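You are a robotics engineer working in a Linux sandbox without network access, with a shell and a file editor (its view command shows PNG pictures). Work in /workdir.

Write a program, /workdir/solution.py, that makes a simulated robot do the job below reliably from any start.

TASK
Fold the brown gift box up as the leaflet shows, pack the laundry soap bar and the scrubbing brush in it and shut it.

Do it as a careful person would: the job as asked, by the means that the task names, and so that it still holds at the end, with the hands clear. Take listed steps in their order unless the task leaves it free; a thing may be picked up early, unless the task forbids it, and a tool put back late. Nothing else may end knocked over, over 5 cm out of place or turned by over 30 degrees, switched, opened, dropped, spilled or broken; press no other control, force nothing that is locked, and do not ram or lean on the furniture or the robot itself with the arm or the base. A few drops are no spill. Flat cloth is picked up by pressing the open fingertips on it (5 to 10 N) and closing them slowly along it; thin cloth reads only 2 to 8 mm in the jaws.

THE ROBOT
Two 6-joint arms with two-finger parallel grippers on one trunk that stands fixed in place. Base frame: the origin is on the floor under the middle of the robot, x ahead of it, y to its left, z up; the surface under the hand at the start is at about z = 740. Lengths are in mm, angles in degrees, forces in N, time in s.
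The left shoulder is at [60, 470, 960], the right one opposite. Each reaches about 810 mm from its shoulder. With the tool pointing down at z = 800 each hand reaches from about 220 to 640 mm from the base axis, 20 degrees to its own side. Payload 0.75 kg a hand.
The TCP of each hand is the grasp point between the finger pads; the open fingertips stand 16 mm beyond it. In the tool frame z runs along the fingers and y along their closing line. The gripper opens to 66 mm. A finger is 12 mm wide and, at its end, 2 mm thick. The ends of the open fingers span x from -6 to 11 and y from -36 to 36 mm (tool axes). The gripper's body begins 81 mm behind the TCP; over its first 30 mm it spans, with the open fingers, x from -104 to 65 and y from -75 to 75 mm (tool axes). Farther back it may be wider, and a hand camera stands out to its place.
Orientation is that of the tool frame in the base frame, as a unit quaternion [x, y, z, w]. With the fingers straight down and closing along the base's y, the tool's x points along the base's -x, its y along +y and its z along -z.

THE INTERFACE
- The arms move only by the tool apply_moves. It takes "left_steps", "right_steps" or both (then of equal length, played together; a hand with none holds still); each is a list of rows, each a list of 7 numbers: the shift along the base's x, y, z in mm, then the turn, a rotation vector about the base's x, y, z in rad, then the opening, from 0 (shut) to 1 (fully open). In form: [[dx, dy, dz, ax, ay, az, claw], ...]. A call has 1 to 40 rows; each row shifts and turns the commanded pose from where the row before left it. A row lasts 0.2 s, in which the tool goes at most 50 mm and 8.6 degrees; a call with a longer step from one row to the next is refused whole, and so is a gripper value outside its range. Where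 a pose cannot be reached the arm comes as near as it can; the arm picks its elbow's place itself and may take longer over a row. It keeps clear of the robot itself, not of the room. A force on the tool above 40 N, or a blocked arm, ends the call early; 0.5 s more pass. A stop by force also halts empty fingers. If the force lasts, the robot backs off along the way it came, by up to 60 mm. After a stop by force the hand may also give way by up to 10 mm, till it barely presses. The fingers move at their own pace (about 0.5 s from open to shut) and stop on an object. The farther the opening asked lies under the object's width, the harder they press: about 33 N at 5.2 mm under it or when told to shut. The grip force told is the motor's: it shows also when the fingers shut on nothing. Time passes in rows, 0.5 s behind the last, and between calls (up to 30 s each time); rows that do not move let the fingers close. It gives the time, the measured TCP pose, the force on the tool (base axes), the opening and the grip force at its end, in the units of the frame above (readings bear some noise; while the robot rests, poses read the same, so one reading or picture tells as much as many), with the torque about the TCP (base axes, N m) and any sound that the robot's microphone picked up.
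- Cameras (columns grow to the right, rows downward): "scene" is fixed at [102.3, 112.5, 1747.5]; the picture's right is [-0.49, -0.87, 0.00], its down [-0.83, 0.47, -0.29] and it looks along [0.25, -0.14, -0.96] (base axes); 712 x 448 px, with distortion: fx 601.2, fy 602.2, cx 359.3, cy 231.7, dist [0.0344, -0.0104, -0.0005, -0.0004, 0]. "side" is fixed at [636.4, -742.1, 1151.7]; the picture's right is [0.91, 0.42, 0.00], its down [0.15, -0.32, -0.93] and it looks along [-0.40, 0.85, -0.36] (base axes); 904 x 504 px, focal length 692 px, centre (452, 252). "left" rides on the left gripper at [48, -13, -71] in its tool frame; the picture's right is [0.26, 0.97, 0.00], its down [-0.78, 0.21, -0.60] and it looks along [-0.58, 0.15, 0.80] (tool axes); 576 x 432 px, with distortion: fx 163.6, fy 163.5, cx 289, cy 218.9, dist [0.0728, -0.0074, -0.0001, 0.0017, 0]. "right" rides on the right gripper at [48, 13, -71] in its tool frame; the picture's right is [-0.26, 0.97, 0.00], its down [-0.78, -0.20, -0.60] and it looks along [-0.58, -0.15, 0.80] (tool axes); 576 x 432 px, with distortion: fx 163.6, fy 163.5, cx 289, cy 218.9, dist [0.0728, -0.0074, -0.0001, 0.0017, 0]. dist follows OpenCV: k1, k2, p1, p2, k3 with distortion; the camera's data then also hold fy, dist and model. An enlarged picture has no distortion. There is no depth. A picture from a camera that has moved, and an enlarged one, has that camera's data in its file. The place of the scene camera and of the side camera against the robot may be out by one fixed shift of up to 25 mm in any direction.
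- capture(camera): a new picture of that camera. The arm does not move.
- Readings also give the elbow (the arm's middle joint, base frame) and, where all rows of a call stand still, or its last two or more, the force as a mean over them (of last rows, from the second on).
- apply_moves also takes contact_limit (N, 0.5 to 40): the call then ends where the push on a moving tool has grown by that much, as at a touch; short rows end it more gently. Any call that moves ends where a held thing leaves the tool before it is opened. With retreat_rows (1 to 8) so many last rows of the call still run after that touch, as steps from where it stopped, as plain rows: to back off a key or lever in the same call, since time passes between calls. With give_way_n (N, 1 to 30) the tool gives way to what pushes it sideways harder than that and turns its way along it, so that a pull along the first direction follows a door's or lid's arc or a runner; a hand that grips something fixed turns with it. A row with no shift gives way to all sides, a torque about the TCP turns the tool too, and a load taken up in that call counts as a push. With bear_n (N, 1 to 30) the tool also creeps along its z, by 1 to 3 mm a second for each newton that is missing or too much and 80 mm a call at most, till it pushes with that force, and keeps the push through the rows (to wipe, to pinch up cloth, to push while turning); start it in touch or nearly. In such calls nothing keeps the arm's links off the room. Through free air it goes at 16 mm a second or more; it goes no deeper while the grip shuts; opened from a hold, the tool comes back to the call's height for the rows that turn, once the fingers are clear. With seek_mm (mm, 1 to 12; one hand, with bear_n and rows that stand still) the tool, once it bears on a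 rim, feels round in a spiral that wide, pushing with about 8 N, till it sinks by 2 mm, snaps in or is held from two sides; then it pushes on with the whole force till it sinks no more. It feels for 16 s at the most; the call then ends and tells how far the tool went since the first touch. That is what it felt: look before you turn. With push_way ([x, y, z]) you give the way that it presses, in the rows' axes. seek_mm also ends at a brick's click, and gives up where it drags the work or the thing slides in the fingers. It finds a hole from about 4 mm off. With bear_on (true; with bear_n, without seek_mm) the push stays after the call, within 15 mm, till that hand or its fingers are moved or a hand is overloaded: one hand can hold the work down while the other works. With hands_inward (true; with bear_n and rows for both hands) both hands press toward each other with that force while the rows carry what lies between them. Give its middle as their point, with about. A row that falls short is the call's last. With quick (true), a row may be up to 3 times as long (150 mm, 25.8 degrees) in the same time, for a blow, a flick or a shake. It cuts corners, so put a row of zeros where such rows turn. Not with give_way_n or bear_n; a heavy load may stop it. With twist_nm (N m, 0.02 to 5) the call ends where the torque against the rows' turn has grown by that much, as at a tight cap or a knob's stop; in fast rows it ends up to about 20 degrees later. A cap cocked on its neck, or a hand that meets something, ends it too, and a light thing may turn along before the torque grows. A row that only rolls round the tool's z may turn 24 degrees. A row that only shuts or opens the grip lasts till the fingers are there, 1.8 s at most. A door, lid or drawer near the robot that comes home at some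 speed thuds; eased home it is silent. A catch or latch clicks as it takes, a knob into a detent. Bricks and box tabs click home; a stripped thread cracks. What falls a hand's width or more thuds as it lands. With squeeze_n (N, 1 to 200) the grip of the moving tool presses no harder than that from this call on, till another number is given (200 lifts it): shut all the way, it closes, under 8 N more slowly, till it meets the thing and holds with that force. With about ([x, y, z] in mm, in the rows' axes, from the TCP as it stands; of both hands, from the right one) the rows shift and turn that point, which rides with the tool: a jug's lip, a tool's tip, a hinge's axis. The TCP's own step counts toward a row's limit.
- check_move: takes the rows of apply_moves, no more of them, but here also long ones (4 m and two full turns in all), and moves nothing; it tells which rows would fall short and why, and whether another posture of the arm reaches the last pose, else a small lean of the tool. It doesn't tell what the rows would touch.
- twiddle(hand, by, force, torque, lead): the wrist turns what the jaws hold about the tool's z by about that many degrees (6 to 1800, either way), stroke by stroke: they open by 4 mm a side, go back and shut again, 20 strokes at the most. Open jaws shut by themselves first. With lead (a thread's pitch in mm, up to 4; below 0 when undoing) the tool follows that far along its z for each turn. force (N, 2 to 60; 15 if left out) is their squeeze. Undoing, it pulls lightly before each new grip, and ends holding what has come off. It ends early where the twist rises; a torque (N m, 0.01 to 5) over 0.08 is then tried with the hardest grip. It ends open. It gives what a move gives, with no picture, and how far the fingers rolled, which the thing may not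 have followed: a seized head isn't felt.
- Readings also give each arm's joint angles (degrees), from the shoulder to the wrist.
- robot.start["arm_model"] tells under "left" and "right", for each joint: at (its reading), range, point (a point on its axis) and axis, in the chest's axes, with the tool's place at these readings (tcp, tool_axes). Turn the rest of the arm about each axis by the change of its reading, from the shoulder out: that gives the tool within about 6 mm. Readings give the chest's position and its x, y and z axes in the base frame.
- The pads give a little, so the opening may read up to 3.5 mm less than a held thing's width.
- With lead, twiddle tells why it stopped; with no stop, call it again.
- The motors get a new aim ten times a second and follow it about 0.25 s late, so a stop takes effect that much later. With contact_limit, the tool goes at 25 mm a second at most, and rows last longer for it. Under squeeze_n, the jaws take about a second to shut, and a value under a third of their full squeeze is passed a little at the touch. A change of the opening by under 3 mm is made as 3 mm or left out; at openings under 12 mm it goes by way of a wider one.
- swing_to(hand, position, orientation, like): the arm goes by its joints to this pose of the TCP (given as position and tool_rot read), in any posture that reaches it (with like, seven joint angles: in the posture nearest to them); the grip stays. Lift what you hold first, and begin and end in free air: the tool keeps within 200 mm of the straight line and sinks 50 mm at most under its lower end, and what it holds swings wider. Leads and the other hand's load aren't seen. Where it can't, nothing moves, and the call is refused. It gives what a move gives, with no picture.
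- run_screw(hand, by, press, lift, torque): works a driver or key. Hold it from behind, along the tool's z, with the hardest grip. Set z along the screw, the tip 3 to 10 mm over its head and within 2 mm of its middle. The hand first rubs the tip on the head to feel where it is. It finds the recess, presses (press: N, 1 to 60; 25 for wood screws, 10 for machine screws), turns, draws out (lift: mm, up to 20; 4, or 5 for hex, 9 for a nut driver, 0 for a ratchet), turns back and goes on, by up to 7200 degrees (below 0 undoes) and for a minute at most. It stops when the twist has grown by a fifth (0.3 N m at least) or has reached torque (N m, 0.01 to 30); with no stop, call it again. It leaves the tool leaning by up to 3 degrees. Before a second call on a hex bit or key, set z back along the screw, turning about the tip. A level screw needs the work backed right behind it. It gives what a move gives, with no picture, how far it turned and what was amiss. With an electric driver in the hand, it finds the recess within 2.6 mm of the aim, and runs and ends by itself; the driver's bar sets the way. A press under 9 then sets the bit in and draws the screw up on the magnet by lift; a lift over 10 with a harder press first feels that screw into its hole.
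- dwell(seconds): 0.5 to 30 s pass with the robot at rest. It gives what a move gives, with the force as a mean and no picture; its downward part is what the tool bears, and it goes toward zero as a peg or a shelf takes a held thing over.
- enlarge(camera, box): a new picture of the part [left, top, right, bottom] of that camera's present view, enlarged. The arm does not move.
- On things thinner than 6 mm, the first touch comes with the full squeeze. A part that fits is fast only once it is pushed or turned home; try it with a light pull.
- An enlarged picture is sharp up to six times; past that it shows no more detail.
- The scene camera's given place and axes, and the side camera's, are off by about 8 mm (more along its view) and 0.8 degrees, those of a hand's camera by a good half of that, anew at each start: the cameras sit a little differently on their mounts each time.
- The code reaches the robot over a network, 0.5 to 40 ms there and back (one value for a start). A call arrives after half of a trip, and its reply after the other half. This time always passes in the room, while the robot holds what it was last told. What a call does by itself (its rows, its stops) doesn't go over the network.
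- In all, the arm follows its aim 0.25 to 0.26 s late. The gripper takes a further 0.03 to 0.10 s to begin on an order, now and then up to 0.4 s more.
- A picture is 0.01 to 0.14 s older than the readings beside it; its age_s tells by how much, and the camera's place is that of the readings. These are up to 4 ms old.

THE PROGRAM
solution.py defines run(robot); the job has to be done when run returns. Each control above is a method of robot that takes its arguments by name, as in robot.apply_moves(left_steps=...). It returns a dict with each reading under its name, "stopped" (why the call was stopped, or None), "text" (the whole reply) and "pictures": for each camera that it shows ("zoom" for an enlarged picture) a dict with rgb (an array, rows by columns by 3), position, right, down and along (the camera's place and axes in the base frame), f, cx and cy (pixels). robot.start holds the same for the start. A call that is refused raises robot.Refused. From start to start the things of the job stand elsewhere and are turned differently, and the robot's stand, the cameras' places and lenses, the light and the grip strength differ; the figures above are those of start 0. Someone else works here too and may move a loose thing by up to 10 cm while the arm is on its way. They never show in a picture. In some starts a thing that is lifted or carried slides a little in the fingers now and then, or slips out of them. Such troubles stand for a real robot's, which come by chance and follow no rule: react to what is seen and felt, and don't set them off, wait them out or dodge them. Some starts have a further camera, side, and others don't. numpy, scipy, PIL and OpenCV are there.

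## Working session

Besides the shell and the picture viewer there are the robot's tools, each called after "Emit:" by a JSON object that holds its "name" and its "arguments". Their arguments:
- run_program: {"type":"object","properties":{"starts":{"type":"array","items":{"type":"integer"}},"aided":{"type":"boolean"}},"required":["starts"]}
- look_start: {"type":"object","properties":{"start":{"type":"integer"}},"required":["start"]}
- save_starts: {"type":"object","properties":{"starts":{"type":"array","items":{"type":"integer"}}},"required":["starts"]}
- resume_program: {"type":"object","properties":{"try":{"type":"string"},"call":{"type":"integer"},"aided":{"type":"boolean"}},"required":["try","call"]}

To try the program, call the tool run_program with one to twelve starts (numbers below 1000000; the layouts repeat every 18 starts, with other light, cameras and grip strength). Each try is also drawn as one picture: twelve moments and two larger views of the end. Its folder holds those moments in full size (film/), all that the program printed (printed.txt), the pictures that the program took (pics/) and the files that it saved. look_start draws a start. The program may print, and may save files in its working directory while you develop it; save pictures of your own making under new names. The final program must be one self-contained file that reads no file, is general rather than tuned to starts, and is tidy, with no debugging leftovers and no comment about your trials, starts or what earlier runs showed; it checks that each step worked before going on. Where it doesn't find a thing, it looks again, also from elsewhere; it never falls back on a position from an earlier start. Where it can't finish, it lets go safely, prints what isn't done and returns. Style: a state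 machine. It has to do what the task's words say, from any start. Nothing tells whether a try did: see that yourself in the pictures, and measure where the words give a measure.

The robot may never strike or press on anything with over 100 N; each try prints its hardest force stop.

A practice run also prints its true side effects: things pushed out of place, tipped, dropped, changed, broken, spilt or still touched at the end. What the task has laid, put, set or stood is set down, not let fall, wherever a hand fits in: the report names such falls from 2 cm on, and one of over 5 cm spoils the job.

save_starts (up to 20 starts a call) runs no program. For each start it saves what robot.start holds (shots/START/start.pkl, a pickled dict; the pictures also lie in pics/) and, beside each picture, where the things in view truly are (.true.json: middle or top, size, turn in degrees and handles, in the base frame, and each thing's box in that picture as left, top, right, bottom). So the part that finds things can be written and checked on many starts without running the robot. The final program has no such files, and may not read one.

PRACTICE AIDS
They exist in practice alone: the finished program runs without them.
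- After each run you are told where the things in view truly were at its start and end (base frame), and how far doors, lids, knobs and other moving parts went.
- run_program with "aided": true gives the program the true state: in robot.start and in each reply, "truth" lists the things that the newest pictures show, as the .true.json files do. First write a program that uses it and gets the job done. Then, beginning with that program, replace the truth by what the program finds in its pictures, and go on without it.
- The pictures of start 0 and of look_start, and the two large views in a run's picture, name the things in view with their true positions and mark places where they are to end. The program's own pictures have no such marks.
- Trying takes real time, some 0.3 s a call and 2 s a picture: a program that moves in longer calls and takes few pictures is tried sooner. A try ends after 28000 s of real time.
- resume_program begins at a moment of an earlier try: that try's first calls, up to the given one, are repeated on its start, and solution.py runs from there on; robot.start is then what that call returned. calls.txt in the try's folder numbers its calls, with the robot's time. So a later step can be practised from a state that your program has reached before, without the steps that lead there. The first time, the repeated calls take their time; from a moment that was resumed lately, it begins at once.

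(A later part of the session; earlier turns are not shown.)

```bash
cd /workdir && ls && wc -l src/*.py
```

```text
__pycache__
dev
pics
runs
shots
solution.py
src
src_bak_053
src_bak_056
src_bak_057
src_bak_066
src_bak_067
src_bak_068
src_bak_069
src_bak_070e2
src_bak_071
src_bak_073
src_bak_074
start0
   269 src/m1_model.py
   249 src/m2_rig.py
   231 src/m3_plan.py
   494 src/m4_vision.py
   754 src/m5_skills.py
   372 src/m6_slide.py
   347 src/m7_job.py
   100 src/m8_states.py
  2816 total
```

```bash
cd /workdir && cat src/m5_skills.py
```

```text
# ---------------------------------------------------------------- the steps of folding

ANCHOR_PRESS = 22.0
SIDEWAYS = (-34, -22, -10, 0, 10, 22, 34)


@dataclass
class Hinge:
    """A crease that lies on the table, with the length of board beyond it."""
    out: np.ndarray
    at: float
    length: float

    @property
    def along(self):
        return np.cross(Z, self.out)

    @property
    def axis(self):
        return np.cross(self.out, Z)

    def radial(self, angle):
        return self.out * cosd(angle) + Z * sind(angle)

    def point(self, angle, radius, offset):
        return self.out * self.at + self.along * offset + Z * BOARD / 2 + self.radial(angle) * radius

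    def facing(self, finger, lean, sideways):
        """The tool's orientation with that finger's pad facing the crease, leaning back from it and sideways."""
        return turn(self.out, sideways) @ tool_axes(-self.out * sind(lean) - Z * cosd(lean), self.out * finger)


def hinge_of(name):
    return Hinge(PANELS[name].out, PANELS[name].at, PANELS[name].length)


def edge_of(name, angles):
    """The middle of a panel's outer edge."""
    panel = PANELS[name]
    return panel_frames(angles)[name](panel.out * (panel.at + panel.length))


def grid(xs, ys):
    return [np.array([x, y, BOARD]) for x in xs for y in ys]


class Step:
    """Something that one hand does to the box, mostly while the other hand pins the blank to the table."""
    touched = ()
    anchors = None
    push = 5.0
    result = {}

    def surcharge(self, hand, way, world):
        """What a way costs beyond its own poses."""
        return 0.0

    def worked(self, angles):
        return all(angles[name] > 0.45 * angle for name, angle in self.result.items() if angle > 0)

    def approach(self, plan, world):
        """The poses from which the hands begin."""
        goals = {plan.hand: plan.way.keys[0].seen_from(world.box)}
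        if plan.anchor:
            goals[OTHER[plan.hand]] = plan.anchor.keys[0].seen_from(world.box)
        return goals

    def look(self, job, plan):
        job.glance(OTHER[plan.hand] if plan.anchor else plan.hand)

    def anchor_cost(self, way, spots):
        """An anchor off the line of the push lets the blank swing round."""
        torque = self.push * abs(spots @ self.hinge.along - way.style.offset) / 1000
        return np.where(torque < 0.75, (torque / 0.45) ** 2, np.inf)

    def pin(self, job, plan, preload):
        """Presses the other hand's shut fingers on the blank, braced against the coming push. Returns the box's place."""
        hand, box = OTHER[plan.hand], job.world.box
        job.rig.press_on(hand, plan.anchor.keys[-1].seen_from(box), box.rot @ preload - ANCHOR_PRESS * Z)
        return job.glance(plan.hand, slid=3.0)

    def unpin(self, job, plan):
        job.rig.lift_off(OTHER[plan.hand], HOVER - 20)


@dataclass
class Grip:
    """How the working finger stands to a crease."""
    finger: int
    offset: float
    rot: np.ndarray
    lean: float = 0.0
    top: float = 0.0


class Nick(Step):
    """Bends a flat panel for the first time, so that its edge stays off the table.

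    One finger presses on the board behind the crease, the other pinches the panel's edge, and the hand tips over.
    """
    BEND = 33.0
    FIRST_LEAN = 6.0
    PRESS = 27.0
    SQUEEZE = 14.0

    def __init__(self, name, angles, offsets):
        self.name, self.hinge, self.touched = name, hinge_of(name), [name, PANELS[name].parent]
        self.result = {name: 12.0}
        hinge, ways = self.hinge, []
        for offset, finger, sideways in itertools.product(offsets, (1, -1), SIDEWAYS):
            grip = Grip(finger, offset, hinge.facing(finger, self.FIRST_LEAN, sideways))
            landed = tip_at(hinge.point(0, (hinge.length + JAW) / 2 + 0.7, offset) - Z * BOARD / 2, grip.rot, JAW, finger)
            level = swung(landed, finger, hinge.axis, self.FIRST_LEAN - 2.5)
            bent = [swung(level, -finger, hinge.axis, a) for a in (self.BEND / 2, self.BEND)]
            ways.append(Way((sideways / 22) ** 2 + abs(offset) / 200, [landed.shifted(Z * HOVER), landed, *bent], grip))
        self.work = Choice(ways, [(1, angles), (3, {**angles, name: self.BEND})], self.touched)

    def surcharge(self, hand, way, world):
        """The outer finger needs the table under it."""
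        return 0.0 if world.edge.inverse()(world.box(way.keys[1].tip(way.style.finger)))[0] > 15 else np.inf

    def perform(self, job, plan):
        rig, hand, finger = job.rig, plan.hand, plan.way.style.finger
        box = job.world.box
        axis, inward = box.rot @ self.hinge.axis, -box.rot @ self.hinge.out
        landing = plan.way.keys[1].seen_from(box)
        for _ in range(3):
            rig.press_on(hand, landing, -20 * Z)
            self.level(job, plan, axis)
            rig.push(hand, inward * 4)
            rig.go(hand, rig.aim[hand].opened(0), stuck=True, squeeze_n=self.SQUEEZE)
            pinch = rig.pose(hand)
            job.note(f"pinched {pinch.width:.1f}")
            if not self.hinge.length - 20 < pinch.width < self.hinge.length - 1:
                break
            # The inner finger stands on the panel itself; the outer one has found the edge.
            self.let_go(rig, hand, finger)
            landing = tip_at(pinch.tip(finger) - inward * 3.5, turn(axis, -2) @ pinch.rot, JAW, finger)
        else:
            raise Trouble(f"no pinch across the crease of the {self.name}")
        for bend in (6, 7, 7, 7, 6):
            if rig.pose(hand).width < self.hinge.length - 8:
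                break
            pinch = swung(rig.aim[hand].opened(rig.pose(hand).width), -finger, axis, bend)
            rig.go(hand, rig.sprung(hand, pinch, -0.6 * Z * (self.PRESS + rig.effort(hand)[2])).opened(0), angle=2.5, stuck=True)
            job.note(f"bent {rig.pose(hand).width:.1f}")
        self.let_go(rig, hand, finger)
        rig.go(hand, rig.aim[hand].shifted(Z * 45), step=25)

    def let_go(self, rig, hand, finger):
        """Eases the grip and the press, and opens fully only when the inner finger is off the board."""
        here = rig.pose(hand)
        eased = tip_at(here.tip(-finger), here.rot, min(JAW, here.width + 5), -finger)
        rig.go(hand, eased, eased.shifted(Z * 12), step=14)
        rig.go(hand, tip_at(here.tip(-finger) + Z * 14, here.rot, JAW, -finger), squeeze_n=200)

    def level(self, job, plan, axis):
        """Tips the pressing hand until the inner finger bears the load and the outer one just clears the table."""
        rig, hand, finger = job.rig, plan.hand, plan.way.style.finger
        floor = None
        for _ in range(18):
            press = -rig.effort(hand)[2]
            balance = np.clip(rig.moment(hand) @ axis / max(press, 10) / (JAW / 2000), -1, 1)
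            outer = rig.pose(hand).tip(finger)[2]
            if balance > -0.25:
                floor = outer
            job.note(f"level out {outer:.2f} bal {balance:.2f}")
            if floor is None:
                stride = -1.2
            elif balance > -0.65:
                stride = 1.2 if balance > 0.5 else 0.5
            elif outer - floor > 0.6:
                stride = 0.2 - (outer - floor)
            else:
                return
            tipped = swung(rig.aim[hand], finger * balance, axis, stride)
            rig.go(hand, rig.sprung(hand, tipped, Z * 0.5 * (press - self.PRESS)), stuck=True)
        raise Trouble("the fingers did not come level")


class Fold(Step):
    """Gets a finger under a panel's raised edge and bends it over, so far that it stands when it has sprung back."""
    OPENING = 30.0
    TOE_IN = 6.0
    DEPTH = 11.0
    push = 7.0

    def __init__(self, name, angles, offsets, spots, top=165.0, press=29.0):
        self.name, self.top, self.press = name, top, press
        self.result = {name: 0.57 * top - 7.5}
        self.result.update({ear: -35.0 for ear in EARS if PANELS[ear].parent == name})
        self.hinge, self.touched = self.crease(angles)
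        self.start = np.clip(np.degrees(np.arcsin(self.edge_height(angles) / self.hinge.length)), 4, 70)
        bends, ways = np.linspace(45, top, 4), []
        for offset, finger, lean, sideways in itertools.product(offsets, (1, -1), (16, 24, 32), SIDEWAYS):
            grip = Grip(finger, offset, self.hinge.facing(finger, lean, sideways), lean)
            outside = self.on_arc(grip, self.start).shifted(self.hinge.out * 20)
            keys = [outside.shifted(Z * HOVER), outside, *(self.on_arc(grip, a) for a in bends)]
            ways.append(Way((sideways / 34) ** 2 + ((lean - 24) / 14) ** 2, keys, grip))
        stages = [{**angles, name: a} for a in bends]
        self.work = Choice(ways, [(1, angles), *enumerate(stages, 2)], self.touched)
        self.anchors = Choice(anchor_ways(lying(spots, angles)), [(1, stage) for stage in stages[1:]])

    def crease(self, angles):
        return hinge_of(self.name), [self.name]

    def edge_height(self, angles):
        return min(edge_of(self.name, angles)[2], self.hinge.length)

    def on_arc(self, grip, angle):
        """While the panel is low its edge rests on the pad; then the fingertip bears on its face."""
        slope = max(90 - grip.lean - self.TOE_IN, angle)
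        edge = self.hinge.point(angle, self.hinge.length, grip.offset)
        lowest = 3.5 + 6 * abs(grip.rot[2, 0])
        depth = min(self.DEPTH, (edge[2] - lowest) / sind(slope)) if angle < 90 else self.DEPTH
        return tip_at(edge - self.hinge.radial(slope) * depth, grip.rot, self.OPENING, grip.finger)

    def force_at(self, angle):
        """Across the panel to bend it, and toward the crease to keep the hold while the panel is low."""
        return self.hinge.radial(angle + 90) * 300 / self.hinge.length - self.hinge.radial(angle) * np.interp(angle, (15, 80), (7, 0))

    def sweep(self, job, plan, angles):
        box = job.world.box
        stops = ({plan.hand: (self.on_arc(plan.way.style, a).seen_from(box), box.rot @ self.force_at(a))} for a in angles)
        job.rig.follow(stops, most=6, note=job.note)

    def perform(self, job, plan):
        rig, hand = job.rig, plan.hand
        box = self.pin(job, plan, self.hinge.out * 4)
        rig.go(hand, plan.way.keys[1].seen_from(box), step=25)
        rig.go(hand, self.on_arc(plan.way.style, self.start).shifted(self.hinge.out * 11).seen_from(box))
        rig.settle(hand, within=1.2)
        rig.go(hand, self.on_arc(plan.way.style, self.start).shifted(-self.hinge.out * 2).seen_from(box), step=7)
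        reach = min(self.top, 150)
        self.sweep(job, plan, [self.start + 4, *np.linspace(self.start + 16, reach, int((reach - self.start) / 26) + 2)])
        if self.press:
            for share in (0.6, 0.85, 1, 1):
                rig.hold_force(hand, box.rot @ self.hinge.radial(self.top + 85) * self.press * share, tries=1)
                job.note("press")
        back = [self.on_arc(plan.way.style, a).seen_from(box) for a in np.linspace(reach, self.result[self.name] - 9, 4)]
        rig.go(hand, *back, back[-1].shifted(Z * 45 + box.rot @ self.hinge.out * 15), step=20)
        self.unpin(job, plan)


class StandSide(Fold):
    """Pushes a side upright again. Tucking its ears leaves it leaning outward."""
    push = 3.0

    def __init__(self, name, angles, spots):
        super().__init__(name, angles, (-30, 0, 30), spots, top=94.0, press=0.0)
        self.result = {name: 85.0}


class RaiseFront(Fold):
    """Lifts the front wall, with the wall top and the inner wall on it, until it stands against the sides."""

    def __init__(self, angles):
        spots = grid((-55, -25, 0, 25, 55), (-10, 20, 45))
        super().__init__("front wall", angles, (-20, 0, 20), spots, top=92.0, press=0.0)

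    def crease(self, angles):
        reach = np.linalg.norm(edge_of("inner wall", angles)[1:] + (76.5, 0))
        return Hinge(-Y, 76.5, reach), ROLL

    def edge_height(self, angles):
        return min(edge_of("inner wall", angles)[2], self.hinge.length)


@functools.cache
def ear_frame(name, angle, side_angle):
    return panel_frames({PANELS[name].parent: side_angle, name: angle})[name]


class TuckEar(Step):
    """Sweeps an ear round until it nearly lies against its side, so that it stays turned in.

    A push on the ear's top edge tips the side over, so the finger leans such that its tip pushes, low down.
    """
    RADIUS = 45.0
    HEIGHT = 18.0
    TOP = 55.8
    LAST = 172.0

    def __init__(self, name, angles):
        side = PANELS[name].parent
        self.name, self.touched, self.result = name, [name, side], {name: 88.0, side: 72.0}
        self.up, self.away, self.side_angle = PANELS[side].out, PANELS[name].out, angles[side]
        self.start, ways = angles[name] - 17, []
        normals = np.array([ear_frame(name, a, 88.0).rot[:, 2] for a in (5, 55)])
        inside = ear_frame(name, min(0, angles[name]), self.side_angle).inverse()
        for (lean, rot), finger in itertools.product(tool_turns((10, 19, 28), 30, 20), (1, -1)):
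            low = (FINGER_EDGES * (1, finger, 1) @ rot.T @ normals.T).max() < 0.04 or self.start > 30
            for tilt in (0, 20, 36) if low and finger * rot[:, 1] @ normals[0] < -0.6 else ():
                grip = Grip(finger, 0.0, rot, tilt)
                first, *rest = (self.on_arc(grip, a) for a in (self.start, 45, 90, 130, self.LAST))
                if min(inside(first.tip(-finger) - rot[:, 2] * above)[2] for above in (0, 38)) > 12:
                    cost = (lean / 26) ** 2 + tilt / 90 + (70 - self.yielded(grip)) / 20
                    ways.append(Way(cost, [first.shifted(Z * 75), first, *rest], grip))
        self.work = Choice(ways, [(key, {**angles, side: 80}) for key in range(1, 6)], self.touched)
        spots = lying(grid(-self.up[0] * np.array([0, 25, 50]), (-105, -50, -25, 0, 25, 50, 105)), angles)
        self.anchors = Choice(anchor_ways(spots), [(1, angles), (1, {**angles, name: 90})])

    def tool_at(self, grip, angle):
        """The hand leans outward at first, and may tilt inward as the ear comes round."""
        return turn(np.cross(self.up, Z), np.interp(angle, (60, 150), (0, grip.lean))) @ grip.rot

    def yielded(self, grip):
        """The angle to which the side gives way in the end, until only the fingertip bears on the ear."""
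        edges = FINGER_EDGES * (1, grip.finger, 1) @ self.tool_at(grip, self.LAST).T
        return float(np.clip(np.round(np.degrees(np.arctan2(edges[:, 2], edges @ self.up)).min() - 2), 48, 68))

    def frame(self, grip, angle):
        side_angle = np.interp(angle, (0, 70, 110, 150), (self.side_angle, 89, 84, self.yielded(grip)))
        return ear_frame(self.name, angle, side_angle)

    def on_arc(self, grip, angle):
        """The pose in which the finger just touches the ear at this angle."""
        frame, tool, height = self.frame(grip, angle), self.tool_at(grip, angle), self.HEIGHT
        rot = (frame.rot.T @ tool) * (1, grip.finger, 1)
        tips, edges = FINGER_CORNERS @ rot.T, FINGER_EDGES @ rot.T
< truncated lines 323-486 >
...an):
        """Opens wide, or else an inner wall that springs back would hook the box to the hand."""
        rig, finger, here = job.rig, plan.way.style.finger, job.rig.pose(plan.hand)
        wide = tip_at(here.tip(finger) + job.world.box.rot @ (0, -9, 3), here.rot, 30 if "click" in rig.heard else 62, finger)
        rig.go(plan.hand, wide, squeeze_n=200, step=16)
        rig.go(plan.hand, wide, wide.shifted(Z * 75), step=16)

    def perform(self, job, plan):
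        self.pin(job, plan, -Y * 3)
        self.roll(job, plan)
        try:
            for phase in (self.pinch, self.press_ridge, self.latch):
                phase(job, plan)
        finally:
            self.let_go(job, plan)
        self.unpin(job, plan)
        if "click" not in job.rig.heard:
            raise Trouble("the tabs did not click")


class RaiseBack(Step):
    """Takes a standing wing between the fingers, draws the lid and the back wall up by it, and leaves it leaning inward."""
    name = "back wall"
    touched = WINGS
    TOP, INWARD = 86.0, 10.0

    def __init__(self, angles, wings=WINGS):
        self.angles, self.start, ways = angles, np.clip(angles["back wall"], 0, self.TOP - 8), []
        self.release = max(46.0, self.start)
        self.result = {"back wall": max(27.0, self.start), "lid": angles["lid"], **{f"{wing} splayed": 0 for wing in wings}}
        turns, sides = np.linspace(self.start, self.TOP, 4), [PANELS[wing].out[0] for wing in wings]
        for side, finger, inward, first, last in itertools.product(sides, (1, -1), (-6, 2, 10), (-30, -10, 10, 30), (30, 36, 42)):
            grip = Grip(finger, side, turn(Y, -side * inward) @ tool_axes(-Z, X * finger), first, last)
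            keys = [self.at(grip, a, 34) for a in turns]
            cost = ((inward - 4) / 14) ** 2 + (first + 30) / 120 + (42 - last) / 30
            ways.append(Way(cost, [keys[0].shifted(turn(X, self.start / 2) @ Z * 65), *keys, self.clear(grip)], grip))
        stages = [self.stage(a) for a in turns]
        self.work = Choice(ways, enumerate(stages, 1), self.touched)
        packed = any(angles[name] for name in SIZES)
        spots = [RIDGE + X * x for x in (-55, -25, 0, 25, 55)] if packed else grid((-55, -30, 0, 30, 55), (-38, -12, 14))
        holds = anchor_ways(spots, (0, 12, 22, 32), rolls=30)
        self.anchors = Choice(holds, [(0, self.stage(self.release)), (1, stages[-1])], FRONT if packed else ())

    def stage(self, angle):
        """The lid's crease gives a little, so that the hand never pulls the boards straight."""
        return {**self.angles, "back wall": angle, "lid": self.angles["lid"] + 6 * (angle - self.start) / (self.TOP - self.start)}

    def at(self, grip, angle, width, inward=0.0):
        """The hand leans less than the wing turns; the wing pivots between the fingertips."""
        wing = panel_frames(self.stage(angle))[WINGS[int(grip.offset > 0)]]
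        rot = turn(X, np.interp(angle, (0, self.TOP), (grip.lean, grip.top))) @ grip.rot
        return tip_at(wing((grip.offset * 120, 190, BOARD / 2 + 2)) - X * grip.offset * inward, rot, width)

    def clear(self, grip):
        return self.at(grip, self.release, 30, self.INWARD).shifted((0, -25, 40))

    def anchor_cost(self, way, spots):
        return np.minimum((14 - spots[:, 1]) / 80, 0.65)

    def perform(self, job, plan):
        rig, hand, grip = job.rig, plan.hand, plan.way.style
        box = self.pin(job, plan, np.zeros(3))
        rig.go(hand, self.at(grip, self.start, 34).seen_from(box), step=25)
        rig.settle(hand, within=2, tries=1)
        rig.go(hand, *[rig.aim[hand].opened(0)] * 4)
        job.note(f"gripped {rig.pose(hand).width:.1f}")
        rig.go(hand, *(self.at(grip, a, 0).seen_from(box) for a in np.linspace(self.start, self.TOP, 10)[1:]), step=20)
        job.note(f"raised {rig.pose(hand).width:.1f}")
        lowering = np.linspace((self.TOP, 0), (self.release, self.INWARD), 5)[1:]
        rig.go(hand, *(self.at(grip, a, 0, inward).seen_from(box) for a, inward in lowering), step=20)
        job.note(f"lowered {rig.pose(hand).width:.1f}")
        here = rig.aim[hand].opened(30)
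        rig.go(hand, here, here, self.clear(grip).seen_from(box), step=20)
        self.unpin(job, plan)


SHUT_CORNERS = np.vstack([FINGER_CORNERS, FINGER_CORNERS * (1, -1, 1)])
SHUT_EDGES = np.vstack([FINGER_EDGES, FINGER_EDGES * (1, -1, 1)])


def slant(rot, toward):
    """By how much the flank of the shut fingers that faces `toward` leans back from the upright."""
    edges = SHUT_EDGES @ rot.T
    return np.degrees(np.arctan2(-edges @ toward, edges[:, 2])).min()


def corner_at(point, rot, toward):
    """The pose in which that corner of the shut fingertips which lies farthest `toward` is at a point."""
    corners = SHUT_CORNERS @ rot.T
    reach = corners @ toward
    return tip_at(point - corners[reach > reach.max() - 0.7].mean(0), rot)


class ShutLid(Step):
    """One hand pushes the lid over and bears on it. The other holds the box at first, and then turns the flap in.

    Only the flap's spring against the inner wall keeps the lid shut, so it is bent no further than it has to be.
    """
    name = "lid"
    touched = ["lid", "lid flap"]
    result = {"back wall": 90.0, "lid": 90.0, "lid flap": 90.0}
    CREASE = np.array([0.0, 76.5, 58.7])
    POISED, ENTERED = 153.0, 163.5  # directions of the lid
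    # The y and z of the tucking fingertips, their push along y and z, and the push on the lid along y and z.
    STROKE = [(-90, 82, 1.5, -0.5, -1, -2), (-80, 75, 3, -1, -3, -3), (-70, 72, 4, 0, -4, -4), (-61, 70, 5, 0, -5, -5)]

    def __init__(self, angles):
        self.angles, self.hinge, ways = angles, hinge_of("back wall"), []
        self.creased = angles["lid"] > 15
        self.unpinned = np.clip(92 + angles["lid"], 133, 143)
        self.start = min(angles["back wall"] + angles["lid"], self.unpinned - 5)
        self.upright = np.clip(92 + angles["lid"] if self.creased else 100 + 1.6 * max(0, angles["lid"]), self.start + 5, self.unpinned)
        turns = np.linspace(self.start, self.POISED, 5)[1:]
        overhang = max(edge_of(name, angles)[1] for name in self.touched)
        for offset, (lean, rot) in itertools.product((-36, -18, 0, 18, 36), tool_turns((15, 26, 34, 42), 30, 30)):
            on_flap = max(0, 95 - self.start - angles["lid flap"] - slant(rot, -Y)) * (not self.creased)
            if slant(rot, -Y) > max(33 - self.start, -10) and on_flap < 20:
                grip = Grip(0, offset, rot, slant(rot, -Y))
                outside = self.on_lid(grip, self.start)
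                outside = outside.shifted(Y * (24 + max(0, overhang - outside.tip()[1])))
                keys = [outside.shifted(Z * 60), outside, *(self.on_lid(grip, a) for a in turns)]
                cost = (lean / 55) ** 2 + abs(offset) / 90 + max(0, 42 - self.start - grip.lean) / 15 + on_flap / 12
                ways.append(Way(cost, keys, grip))
        self.work = Choice(ways, [(1, angles), *enumerate(map(self.stage, turns), 2)], self.touched)
        holds, least = [], 1 + 1.3 * (self.unpinned - 133)
        for x, (lean, rot) in itertools.product((-36, -18, 0, 18, 36), tool_turns((26, 32, 38, 44), 20, 30)):
            if least < slant(rot, Y) < least + 15:
                erect = turn(X, -slant(rot, Y)) @ rot
                waiting, tucking = (corner_at(np.array([x, y, z]), erect, Y) for y, z in ((-122, 105), self.STROKE[-1][:2]))
                holds.append(Way((lean / 55) ** 2, [waiting, corner_at(RIDGE + (x, -2, 0), rot, -Z), tucking], RIDGE + X * x))
        self.anchors = Choice(holds, [(0, self.stage(self.POISED)), (1, self.stage(self.unpinned))], FRONT)

    def stage(self, direction):
        """The creases when the lid points this way. The back wall comes upright before the lid bends much further."""
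        back = np.interp(direction, (self.start, self.upright), (self.angles["back wall"], 90))
        return {**self.angles, "back wall": back, "lid": direction - back}

    def on_lid(self, grip, direction):
        """At first the lid's edge rests on the flank of the fingers; then their tips bear on its face.

        A lid that is creased already is pushed low down at first, so that its wings do not come down behind the box.
        Once the box stands free the tips slip toward the crease, or else they would drag it along.
        """
        slope = max(90 - grip.lean, direction)
        edge = panel_frames(self.stage(direction))["lid"]((grip.offset, PANELS["lid flap"].at + BOARD / 2, 0))
        if self.creased:
            depth = np.interp(direction, (self.upright - 1, self.upright + 3, self.POISED), (115, 38, 50))
        else:
            depth = np.interp(direction, (self.unpinned - 3, self.POISED), (24, 50))
        return corner_at(edge - self.hinge.radial(slope) * depth, grip.rot, self.hinge.radial(slope + 90))

    def before_flap(self, hold, y, z):
        """The pose in which the tucking fingertips, with their flank upright, reach in to this y and z."""
        return hold.keys[2].shifted(np.array([0, y, z]) - (0, *self.STROKE[-1][:2]))

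    def anchor_cost(self, way, spots):
        return ((spots[:, 0] - way.style.offset) / 24) ** 2

    def direction(self, job, plan):
        """Where the lid points, as the fingers on it tell."""
        _, y, z = job.world.box.inverse()(job.rig.pose(plan.hand).tip()) - self.CREASE
        return np.degrees(np.arctan2(z, y)) % 360 + 2

    def bearing(self, job, direction):
        """The pose that takes the lid on from where it was poised to this direction."""
        poised, pose = self.poised
        box = job.world.box
        tip = self.CREASE + turn(self.hinge.axis, direction - poised) @ (box.inverse()(pose.tip()) - self.CREASE)
        return tip_at(box(tip - self.hinge.radial(direction) * 0.3 * max(0, direction - poised)), pose.rot)

    def swing_over(self, job, plan):
        rig, hand, other, grip = job.rig, plan.hand, OTHER[plan.hand], plan.way.style
        rig.go(other, plan.anchor.keys[1].shifted(Z * 40).seen_from(job.world.box))
        rig.press_on(other, plan.anchor.keys[1].seen_from(job.world.box), -14 * Z)
        box = job.glance(hand, slid=3.0)
        rig.go(hand, plan.way.keys[1].seen_from(box), step=25)
        rig.settle(hand, within=3, tries=1)
        directions = np.union1d(np.linspace(self.start, self.unpinned + 3, 14), (self.upright - 1, self.upright + 3))
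        rig.go(hand, *(self.on_lid(grip, a).seen_from(box) for a in directions), step=20)
        job.note("over")
        if rig.effort(hand) @ box.rot @ (0, -1, -1) > 12.5:
            self.jammed(job, plan)
        here = rig.pose(other).opened(0)
        rig.go(other, here, here.shifted(Z * 8), here.shifted(box.rot @ (0, -40, 30)), plan.anchor.keys[0].seen_from(box), step=14)
        rig.go(hand, *(self.on_lid(grip, a).seen_from(box) for a in np.linspace(self.unpinned + 3, self.POISED, 3)[1:]), step=8)
        job.note("down")

    def jammed(self, job, plan):
        """Lets the lid come up again. A wing that leans outward has come down on the side."""
        job.rig.go(plan.hand, *(self.on_lid(plan.way.style, a).seen_from(job.world.box) for a in (130, 120, 110, 100)), step=12)
        job.expect({f"{wing} splayed": 1 for wing in WINGS})
        raise Trouble("the wings do not go in")

    def poise(self, job, plan):
        rig, other = job.rig, OTHER[plan.hand]
        if self.direction(job, plan) < self.POISED - 12:
            self.jammed(job, plan)
        rig.settle(other, within=2, tries=1)
        job.expect({"back wall": 90.0}, doubt=1.5)
        job.expect({"lid": self.direction(job, plan) - 90}, doubt=3.0)
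        before, box = job.world.box, job.glance(other, slid=6.0)
        if np.linalg.norm(box.origin - before.origin) > 16:
            raise Trouble("the box has slid away from under the hand")
        self.poised = self.direction(job, plan), rig.pose(plan.hand)
        rig.go(other, self.before_flap(plan.anchor, -106, 94).seen_from(box), step=14)
        rig.settle(other, within=2, tries=1)
        job.note(f"poised {self.poised[0]:.0f}")

    def stops(self, job, plan):
        """The flap is turned in under the poised lid. Then the lid comes down, and a flap that sticks is turned further."""
        box, other = job.world.box, OTHER[plan.hand]

        def stop(direction, y, z, *push):
            return {other: (self.before_flap(plan.anchor, y, z).seen_from(box), box.rot @ (0, *push[:2])),
                    plan.hand: (self.bearing(job, direction), box.rot @ (0, *push[2:]))}

        yield from (stop(self.POISED, *row) for row in self.STROKE)
        y, z, *push = self.STROKE[-1]
        for _ in range(3):
            if self.reach(job, plan) < y - 2.5:
                yield stop(self.POISED, y, z, *push)
        further = 0.0
        for _ in range(8):
            if (before := self.direction(job, plan)) > self.ENTERED:
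                return
            goal = max(before, self.POISED - 2) + 3.5
            yield stop(goal, np.interp(goal, (161, 167), (y + further, y - 6)), z, *push)
            further = min(5.0, further + 2.5 * (self.direction(job, plan) < before + 1))

    def reach(self, job, plan):
        """The y to which the tucking fingertips have come."""
        pose = job.rig.pose(OTHER[plan.hand]).seen_from(job.world.box.inverse())
        return (pose.tip() + SHUT_CORNERS @ pose.rot.T)[:, 1].max()

    def tuck_flap(self, job, plan):
        rig, other = job.rig, OTHER[plan.hand]
        for _ in range(3):
            self.poise(job, plan)
            rig.follow(self.stops(job, plan), most=5, step=8, note=job.note)
            entered = self.direction(job, plan) > self.ENTERED - 1.5 and self.reach(job, plan) > -73
            if not entered:
                rig.go(plan.hand, self.bearing(job, self.POISED - 3), step=8)
            box = job.world.box
            rig.go(other, rig.pose(other).opened(0).shifted(box.rot @ (0, -14, 4)), plan.anchor.keys[0].seen_from(box), step=12)
            job.note("let go")
            if entered:
                return
        raise Trouble("the flap did not go in")

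    def press_home(self, job, plan):
        rig, hand = job.rig, plan.hand
        rig.follow(({hand: (self.bearing(job, a), -4 * Z)} for a in (173, 180)), most=3, step=8, note=job.note)
        for _ in range(5):
            if rig.effort(hand)[2] < -14:
                break
            rig.push(hand, -Z * 5)
            job.note("down")
        rig.lift_off(hand, HOVER - 20)

    def perform(self, job, plan):
        for phase in (self.swing_over, self.tuck_flap, self.press_home):
            phase(job, plan)


def lying(spots, angles):
    """Those spots that lie well within a panel that is flat on the table."""
    frames = panel_frames(angles)
    flat = [PANELS[name].outline for name, frame in frames.items() if frame.rot[2, 2] > cosd(4)]
    return [spot for spot in spots if any(cuboid_distance(spot[:2], o.min(0), o.max(0)) < -8 for o in flat)]
```

```bash
cd /workdir && sed -n 322,508p src/m5_skills.py
```

```text
        tips, edges = FINGER_CORNERS @ rot.T, FINGER_EDGES @ rot.T
        tops = tips + edges * ((self.TOP - height - tips @ self.up) / (edges @ self.up))[:, None]
        tip = self.up * (91.5 + height) + self.away * (73.2 + self.RADIUS) - Z * max(tips[:, 2].max(), tops[:, 2].max())
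        return tip_at(frame(tip), tool, np.interp(angle, (0, 60, 115, 150), (JAW, 40, 36, 14)), grip.finger)

    def anchor_cost(self, way, spots):
        return (np.linalg.norm(spots - self.up * 91.5 - self.away * 73.2, axis=1) / 220) ** 2 + (abs(spots[:, 1]) > 76)

    def sweep(self, job, plan):
        """The stops of the finger. They end early where the ear goes no further."""
        box, grip = job.world.box, plan.way.style
        for self.reached in (*np.linspace(self.start, 142, int((142 - self.start) / 28) + 2)[1:], 158, self.LAST):
            pose = self.on_arc(grip, self.reached).seen_from(box)
            yield {plan.hand: (pose, box.rot @ self.frame(grip, self.reached).rot[:, 2] * 3)}
            if job.rig.lag(plan.hand, pose) > 17:
                return

    def perform(self, job, plan):
        rig, hand, grip = job.rig, plan.hand, plan.way.style
        box = self.pin(job, plan, np.zeros(3))
        rig.go(hand, plan.way.keys[1].seen_from(box), step=25)
        rig.settle(hand, within=3, tries=1)
        rig.follow(self.sweep(job, plan), most=4, note=job.note)
        back = [self.on_arc(grip, a).seen_from(box) for a in np.minimum((140, 115, 95), self.reached - np.array([25, 40, 55]))]
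        rig.go(hand, *back, back[-1].shifted(Z * 65), step=20)
        self.unpin(job, plan)


RIDGE = np.array([0.0, -71.0, 61.0])
FRONT = [*ROLL, *EARS[:2]]


def ridge_ways(offsets):
    """Shut fingers that press on the top of the front wall, with their breadth across it and best on its inner edge."""
    ways = []
    for way in anchor_ways([RIDGE + X * x for x in offsets], (0, 14, 27, 38), 30, 30):
        _, across, rise = way.keys[1].rot[:, 0]
        if abs(across) > 0.55 and abs(way.keys[1].rot[1, 2]) < sind(24):
            ways.append(replace(way, cost=way.cost + 4 * max(0, rise / across)))
    return ways


def rock(job, hand):
    """Rocks a hand that presses on the front wall, so that the tabs do not stick in their slots."""
    for push in (-5, 10, -10, 10, -5):
        job.rig.push(hand, job.world.box.rot @ Y * push)
    job.note("rocked")


class SeatTabs(Step):
    """Presses the middle of the rolled front wall right down."""
    name = "tabs"
    touched = FRONT
    result = {"seated": 1}
    PRESS = 27.0

    def __init__(self, angles):
        self.work = Choice(ridge_ways((-25, 0, 25)), [(1, angles)], self.touched)

    def perform(self, job, plan):
        job.rig.press_on(plan.hand, plan.way.keys[1].seen_from(job.world.box), -self.PRESS * Z)
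        job.note("pressed")
        rock(job, plan.hand)
        job.rig.lift_off(plan.hand, HOVER - 20)


class RollOver(Step):
    """Rolls the inner wall over the front ears and pinches it to the front wall, while the other hand presses it home."""
    # The leading fingertip's y and z, the tool's lean and opening, and the push along y and z.
    OVER = [(-135, 80, 25, 30, 1, 0), (-110, 95, 25, 30, 3, 0), (-80, 100, 25, 30, 4, 0), (-62, 98, 22, 34, 4, -1),
            (-45, 89, 15, 42, 2, -3), (-33, 76, 8, 52, 0, -4), (-27, 60, 3, 60, 0, -6)]
    AGAIN = [(-76, 72, 32, 66, 0, 0), (-52, 79, 32, 66, 3, 0), (-34, 81, 30, 66, 4, 0), (-20, 77, 24, 66, 4, 0),
             (-17, 63, 12, 64, 3, -3)]
    DOWN = [(-27, 47, 0, 60, -1, -6), (-30, 35, 0, 58, -3, -5), (-37, 25, 0, 50, -4, -4), (-46, 17, 0, 42, -5, -2),
            (-54, 14, 0, 34, -6, 0)]
    name = "inner wall"
    touched = FRONT
    push = 8.0
    pinched = {"front wall": 90.0, "wall top": 70.0, "inner wall": 110.0}
    result = {"front wall": 90.0, "wall top": 90.0, "inner wall": 90.0, "tabs": 1}
    PRESS = 24.0

    def __init__(self, angles):
        self.hinge, rolled = hinge_of("front wall"), {**angles, **self.pinched}
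        if angles["wall top"] + angles["inner wall"] > 70:
            self.path = np.array(self.AGAIN + self.DOWN, float)
        else:
            self.path = np.array(self.OVER + self.DOWN, float)
            leaning = self.hinge.length * (self.hinge.radial(min(angles["front wall"], 90)) - Z)
            self.path[:2, :2] += np.outer((1, 0.67), leaning[1:])
        ways = []
        for offset, finger, sideways in itertools.product((-52, -30, 30, 52), (1, -1), SIDEWAYS[1:-1]):
            grip = Grip(finger, offset, None, sideways)
            keys = [self.at(grip, *self.path[row, :4]) for row in (0, 2, -6, -3, -1)]
            ways.append(Way((sideways / 26) ** 2, [keys[0].shifted(Z * 65), *keys], grip))
        self.work = Choice(ways, [(1, angles), (4, rolled), (5, rolled)], self.touched)
        spots = lying(grid((-55, -25, 0, 25, 55), (20, 45, 100, 120)), angles)
        self.anchors = Choice(anchor_ways(spots), [(1, {**angles, "front wall": 90.0}), (1, rolled)])
        self.ridge = Choice(ridge_ways((-72, -50, -25, 0, 25, 50, 72)), [(1, rolled)], self.touched)

    def at(self, grip, y, z, lean, width):
        return tip_at(np.array([grip.offset, y, z]), self.hinge.facing(grip.finger, lean, grip.lean), width, -grip.finger)

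    def anchor_cost(self, way, spots):
        return super().anchor_cost(way, spots) + 0.5 * (spots[:, 1] > 76)

    def pressers(self, hand, pinch, world, spare):
        """The ways in which the other hand can press on the ridge, with this much room to spare beside the pinch, cheapest first."""
        mine = arm_balls(hand, pinch.tcp + np.outer((0, 70), Z), np.array([pinch.rot] * 2), np.array([20, 60]))
        numbers, costs, balls = self.ridge.within_reach(OTHER[hand], world)
        gaps = arm_gap(mine, balls).min(1)
        costs = costs + np.where(gaps > spare, crowding(np.maximum(gaps, 13)), np.inf)
        return [(costs[i], self.ridge.ways[numbers[i]]) for i in np.argsort(costs) if costs[i] < np.inf]

    def surcharge(self, hand, way, world):
        pressers = self.pressers(hand, self.at(way.style, -68, 12, 0, 20).seen_from(world.box), world, 19)
        return pressers[0][0] / 2 if pressers and pressers[0][0] < 3.5 else np.inf

    def roll(self, job, plan):
        rig, hand, grip, box = job.rig, plan.hand, plan.way.style, job.world.box
        rig.go(hand, plan.way.keys[1].seen_from(box), step=25)
        rig.settle(hand, within=3, tries=1)
        stops = ({hand: (self.at(grip, *row[:4]).seen_from(box), box.rot @ (0, *row[4:]))} for row in self.path[1:])
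        rig.follow(stops, most=6, note=job.note)

    def pinch(self, job, plan):
        """Draws the inner wall in until it is upright, with the tabs over their slots."""
        rig, hand, box = job.rig, plan.hand, job.world.box
        rig.go(hand, rig.sprung(hand, self.at(plan.way.style, -69, 14, 0, 0).seen_from(box), box.rot @ (0, -4, 2)), step=12)
        for force in ((-7, 5), (-3, 2), (-11, 6), (-4, 2), (-13, 7)):
            rig.hold_force(hand, box.rot @ (0, *force), tries=1, within=0)
            job.note(f"pinch {rig.pose(hand).width:.1f}")
            if rig.pose(hand).width < 10:
                break
        if rig.pose(hand).width > 14:
            raise Trouble("the inner wall did not come upright")
        rig.hold_force(hand, -4 * Z, tries=1)
        job.expect(self.pinched)

    def press_ridge(self, job, plan):
        rig, other, world = job.rig, OTHER[plan.hand], job.world
        self.unpin(job, plan)
        for _, press in self.pressers(plan.hand, rig.pose(plan.hand), world, 5)[:40:3]:
            if route := find_route(rig, world, {other: press.keys[0].seen_from(world.box)}, busy=plan.hand):
                go_along(rig, route)
                rig.settle(other, within=3, tries=1)
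                return rig.press_on(other, press.keys[1].seen_from(job.glance(other, slid=3.0)), -self.PRESS * Z)
        raise Trouble("the other hand cannot get at the ridge")

    def latch(self, job, plan):
        """Eases the pinch by degrees, so that the inner wall slides down before it can spring away from the slots."""
        rig, hand, other = job.rig, plan.hand, OTHER[plan.hand]
        job.note("pressed")
        for squeeze in (9, 6, 4):
            if "click" not in rig.heard:
                rig.go(hand, *[rig.aim[hand]] * 3, stuck=True, squeeze_n=squeeze)
                job.note(f"eased {rig.pose(hand).width:.1f} {rig.reply[hand + '_grasp_force']}")
            if "click" not in rig.heard:
                rock(job, other)
        here = rig.pose(hand)
        rig.go(hand, *[rig.aim[hand].opened(here.width + 5)] * 2, stuck=True, squeeze_n=200)
        rig.go(hand, here.opened(26))
        rock(job, other)

    def let_go(self, job, plan):
        """Opens wide, or else an inner wall that springs back would hook the box to the hand."""
        rig, finger, here = job.rig, plan.way.style.finger, job.rig.pose(plan.hand)
        wide = tip_at(here.tip(finger) + job.world.box.rot @ (0, -9, 3), here.rot, 30 if "click" in rig.heard else 62, finger)
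        rig.go(plan.hand, wide, squeeze_n=200, step=16)
        rig.go(plan.hand, wide, wide.shifted(Z * 75), step=16)

    def perform(self, job, plan):
        self.pin(job, plan, -Y * 3)
        self.roll(job, plan)
        try:
            for phase in (self.pinch, self.press_ridge, self.latch):
                phase(job, plan)
        finally:
            self.let_go(job, plan)
        self.unpin(job, plan)
        if "click" not in job.rig.heard:
            raise Trouble("the tabs did not click")


class RaiseBack(Step):
    """Takes a standing wing between the fingers, draws the lid and the back wall up by it, and leaves it leaning inward."""
    name = "back wall"
```

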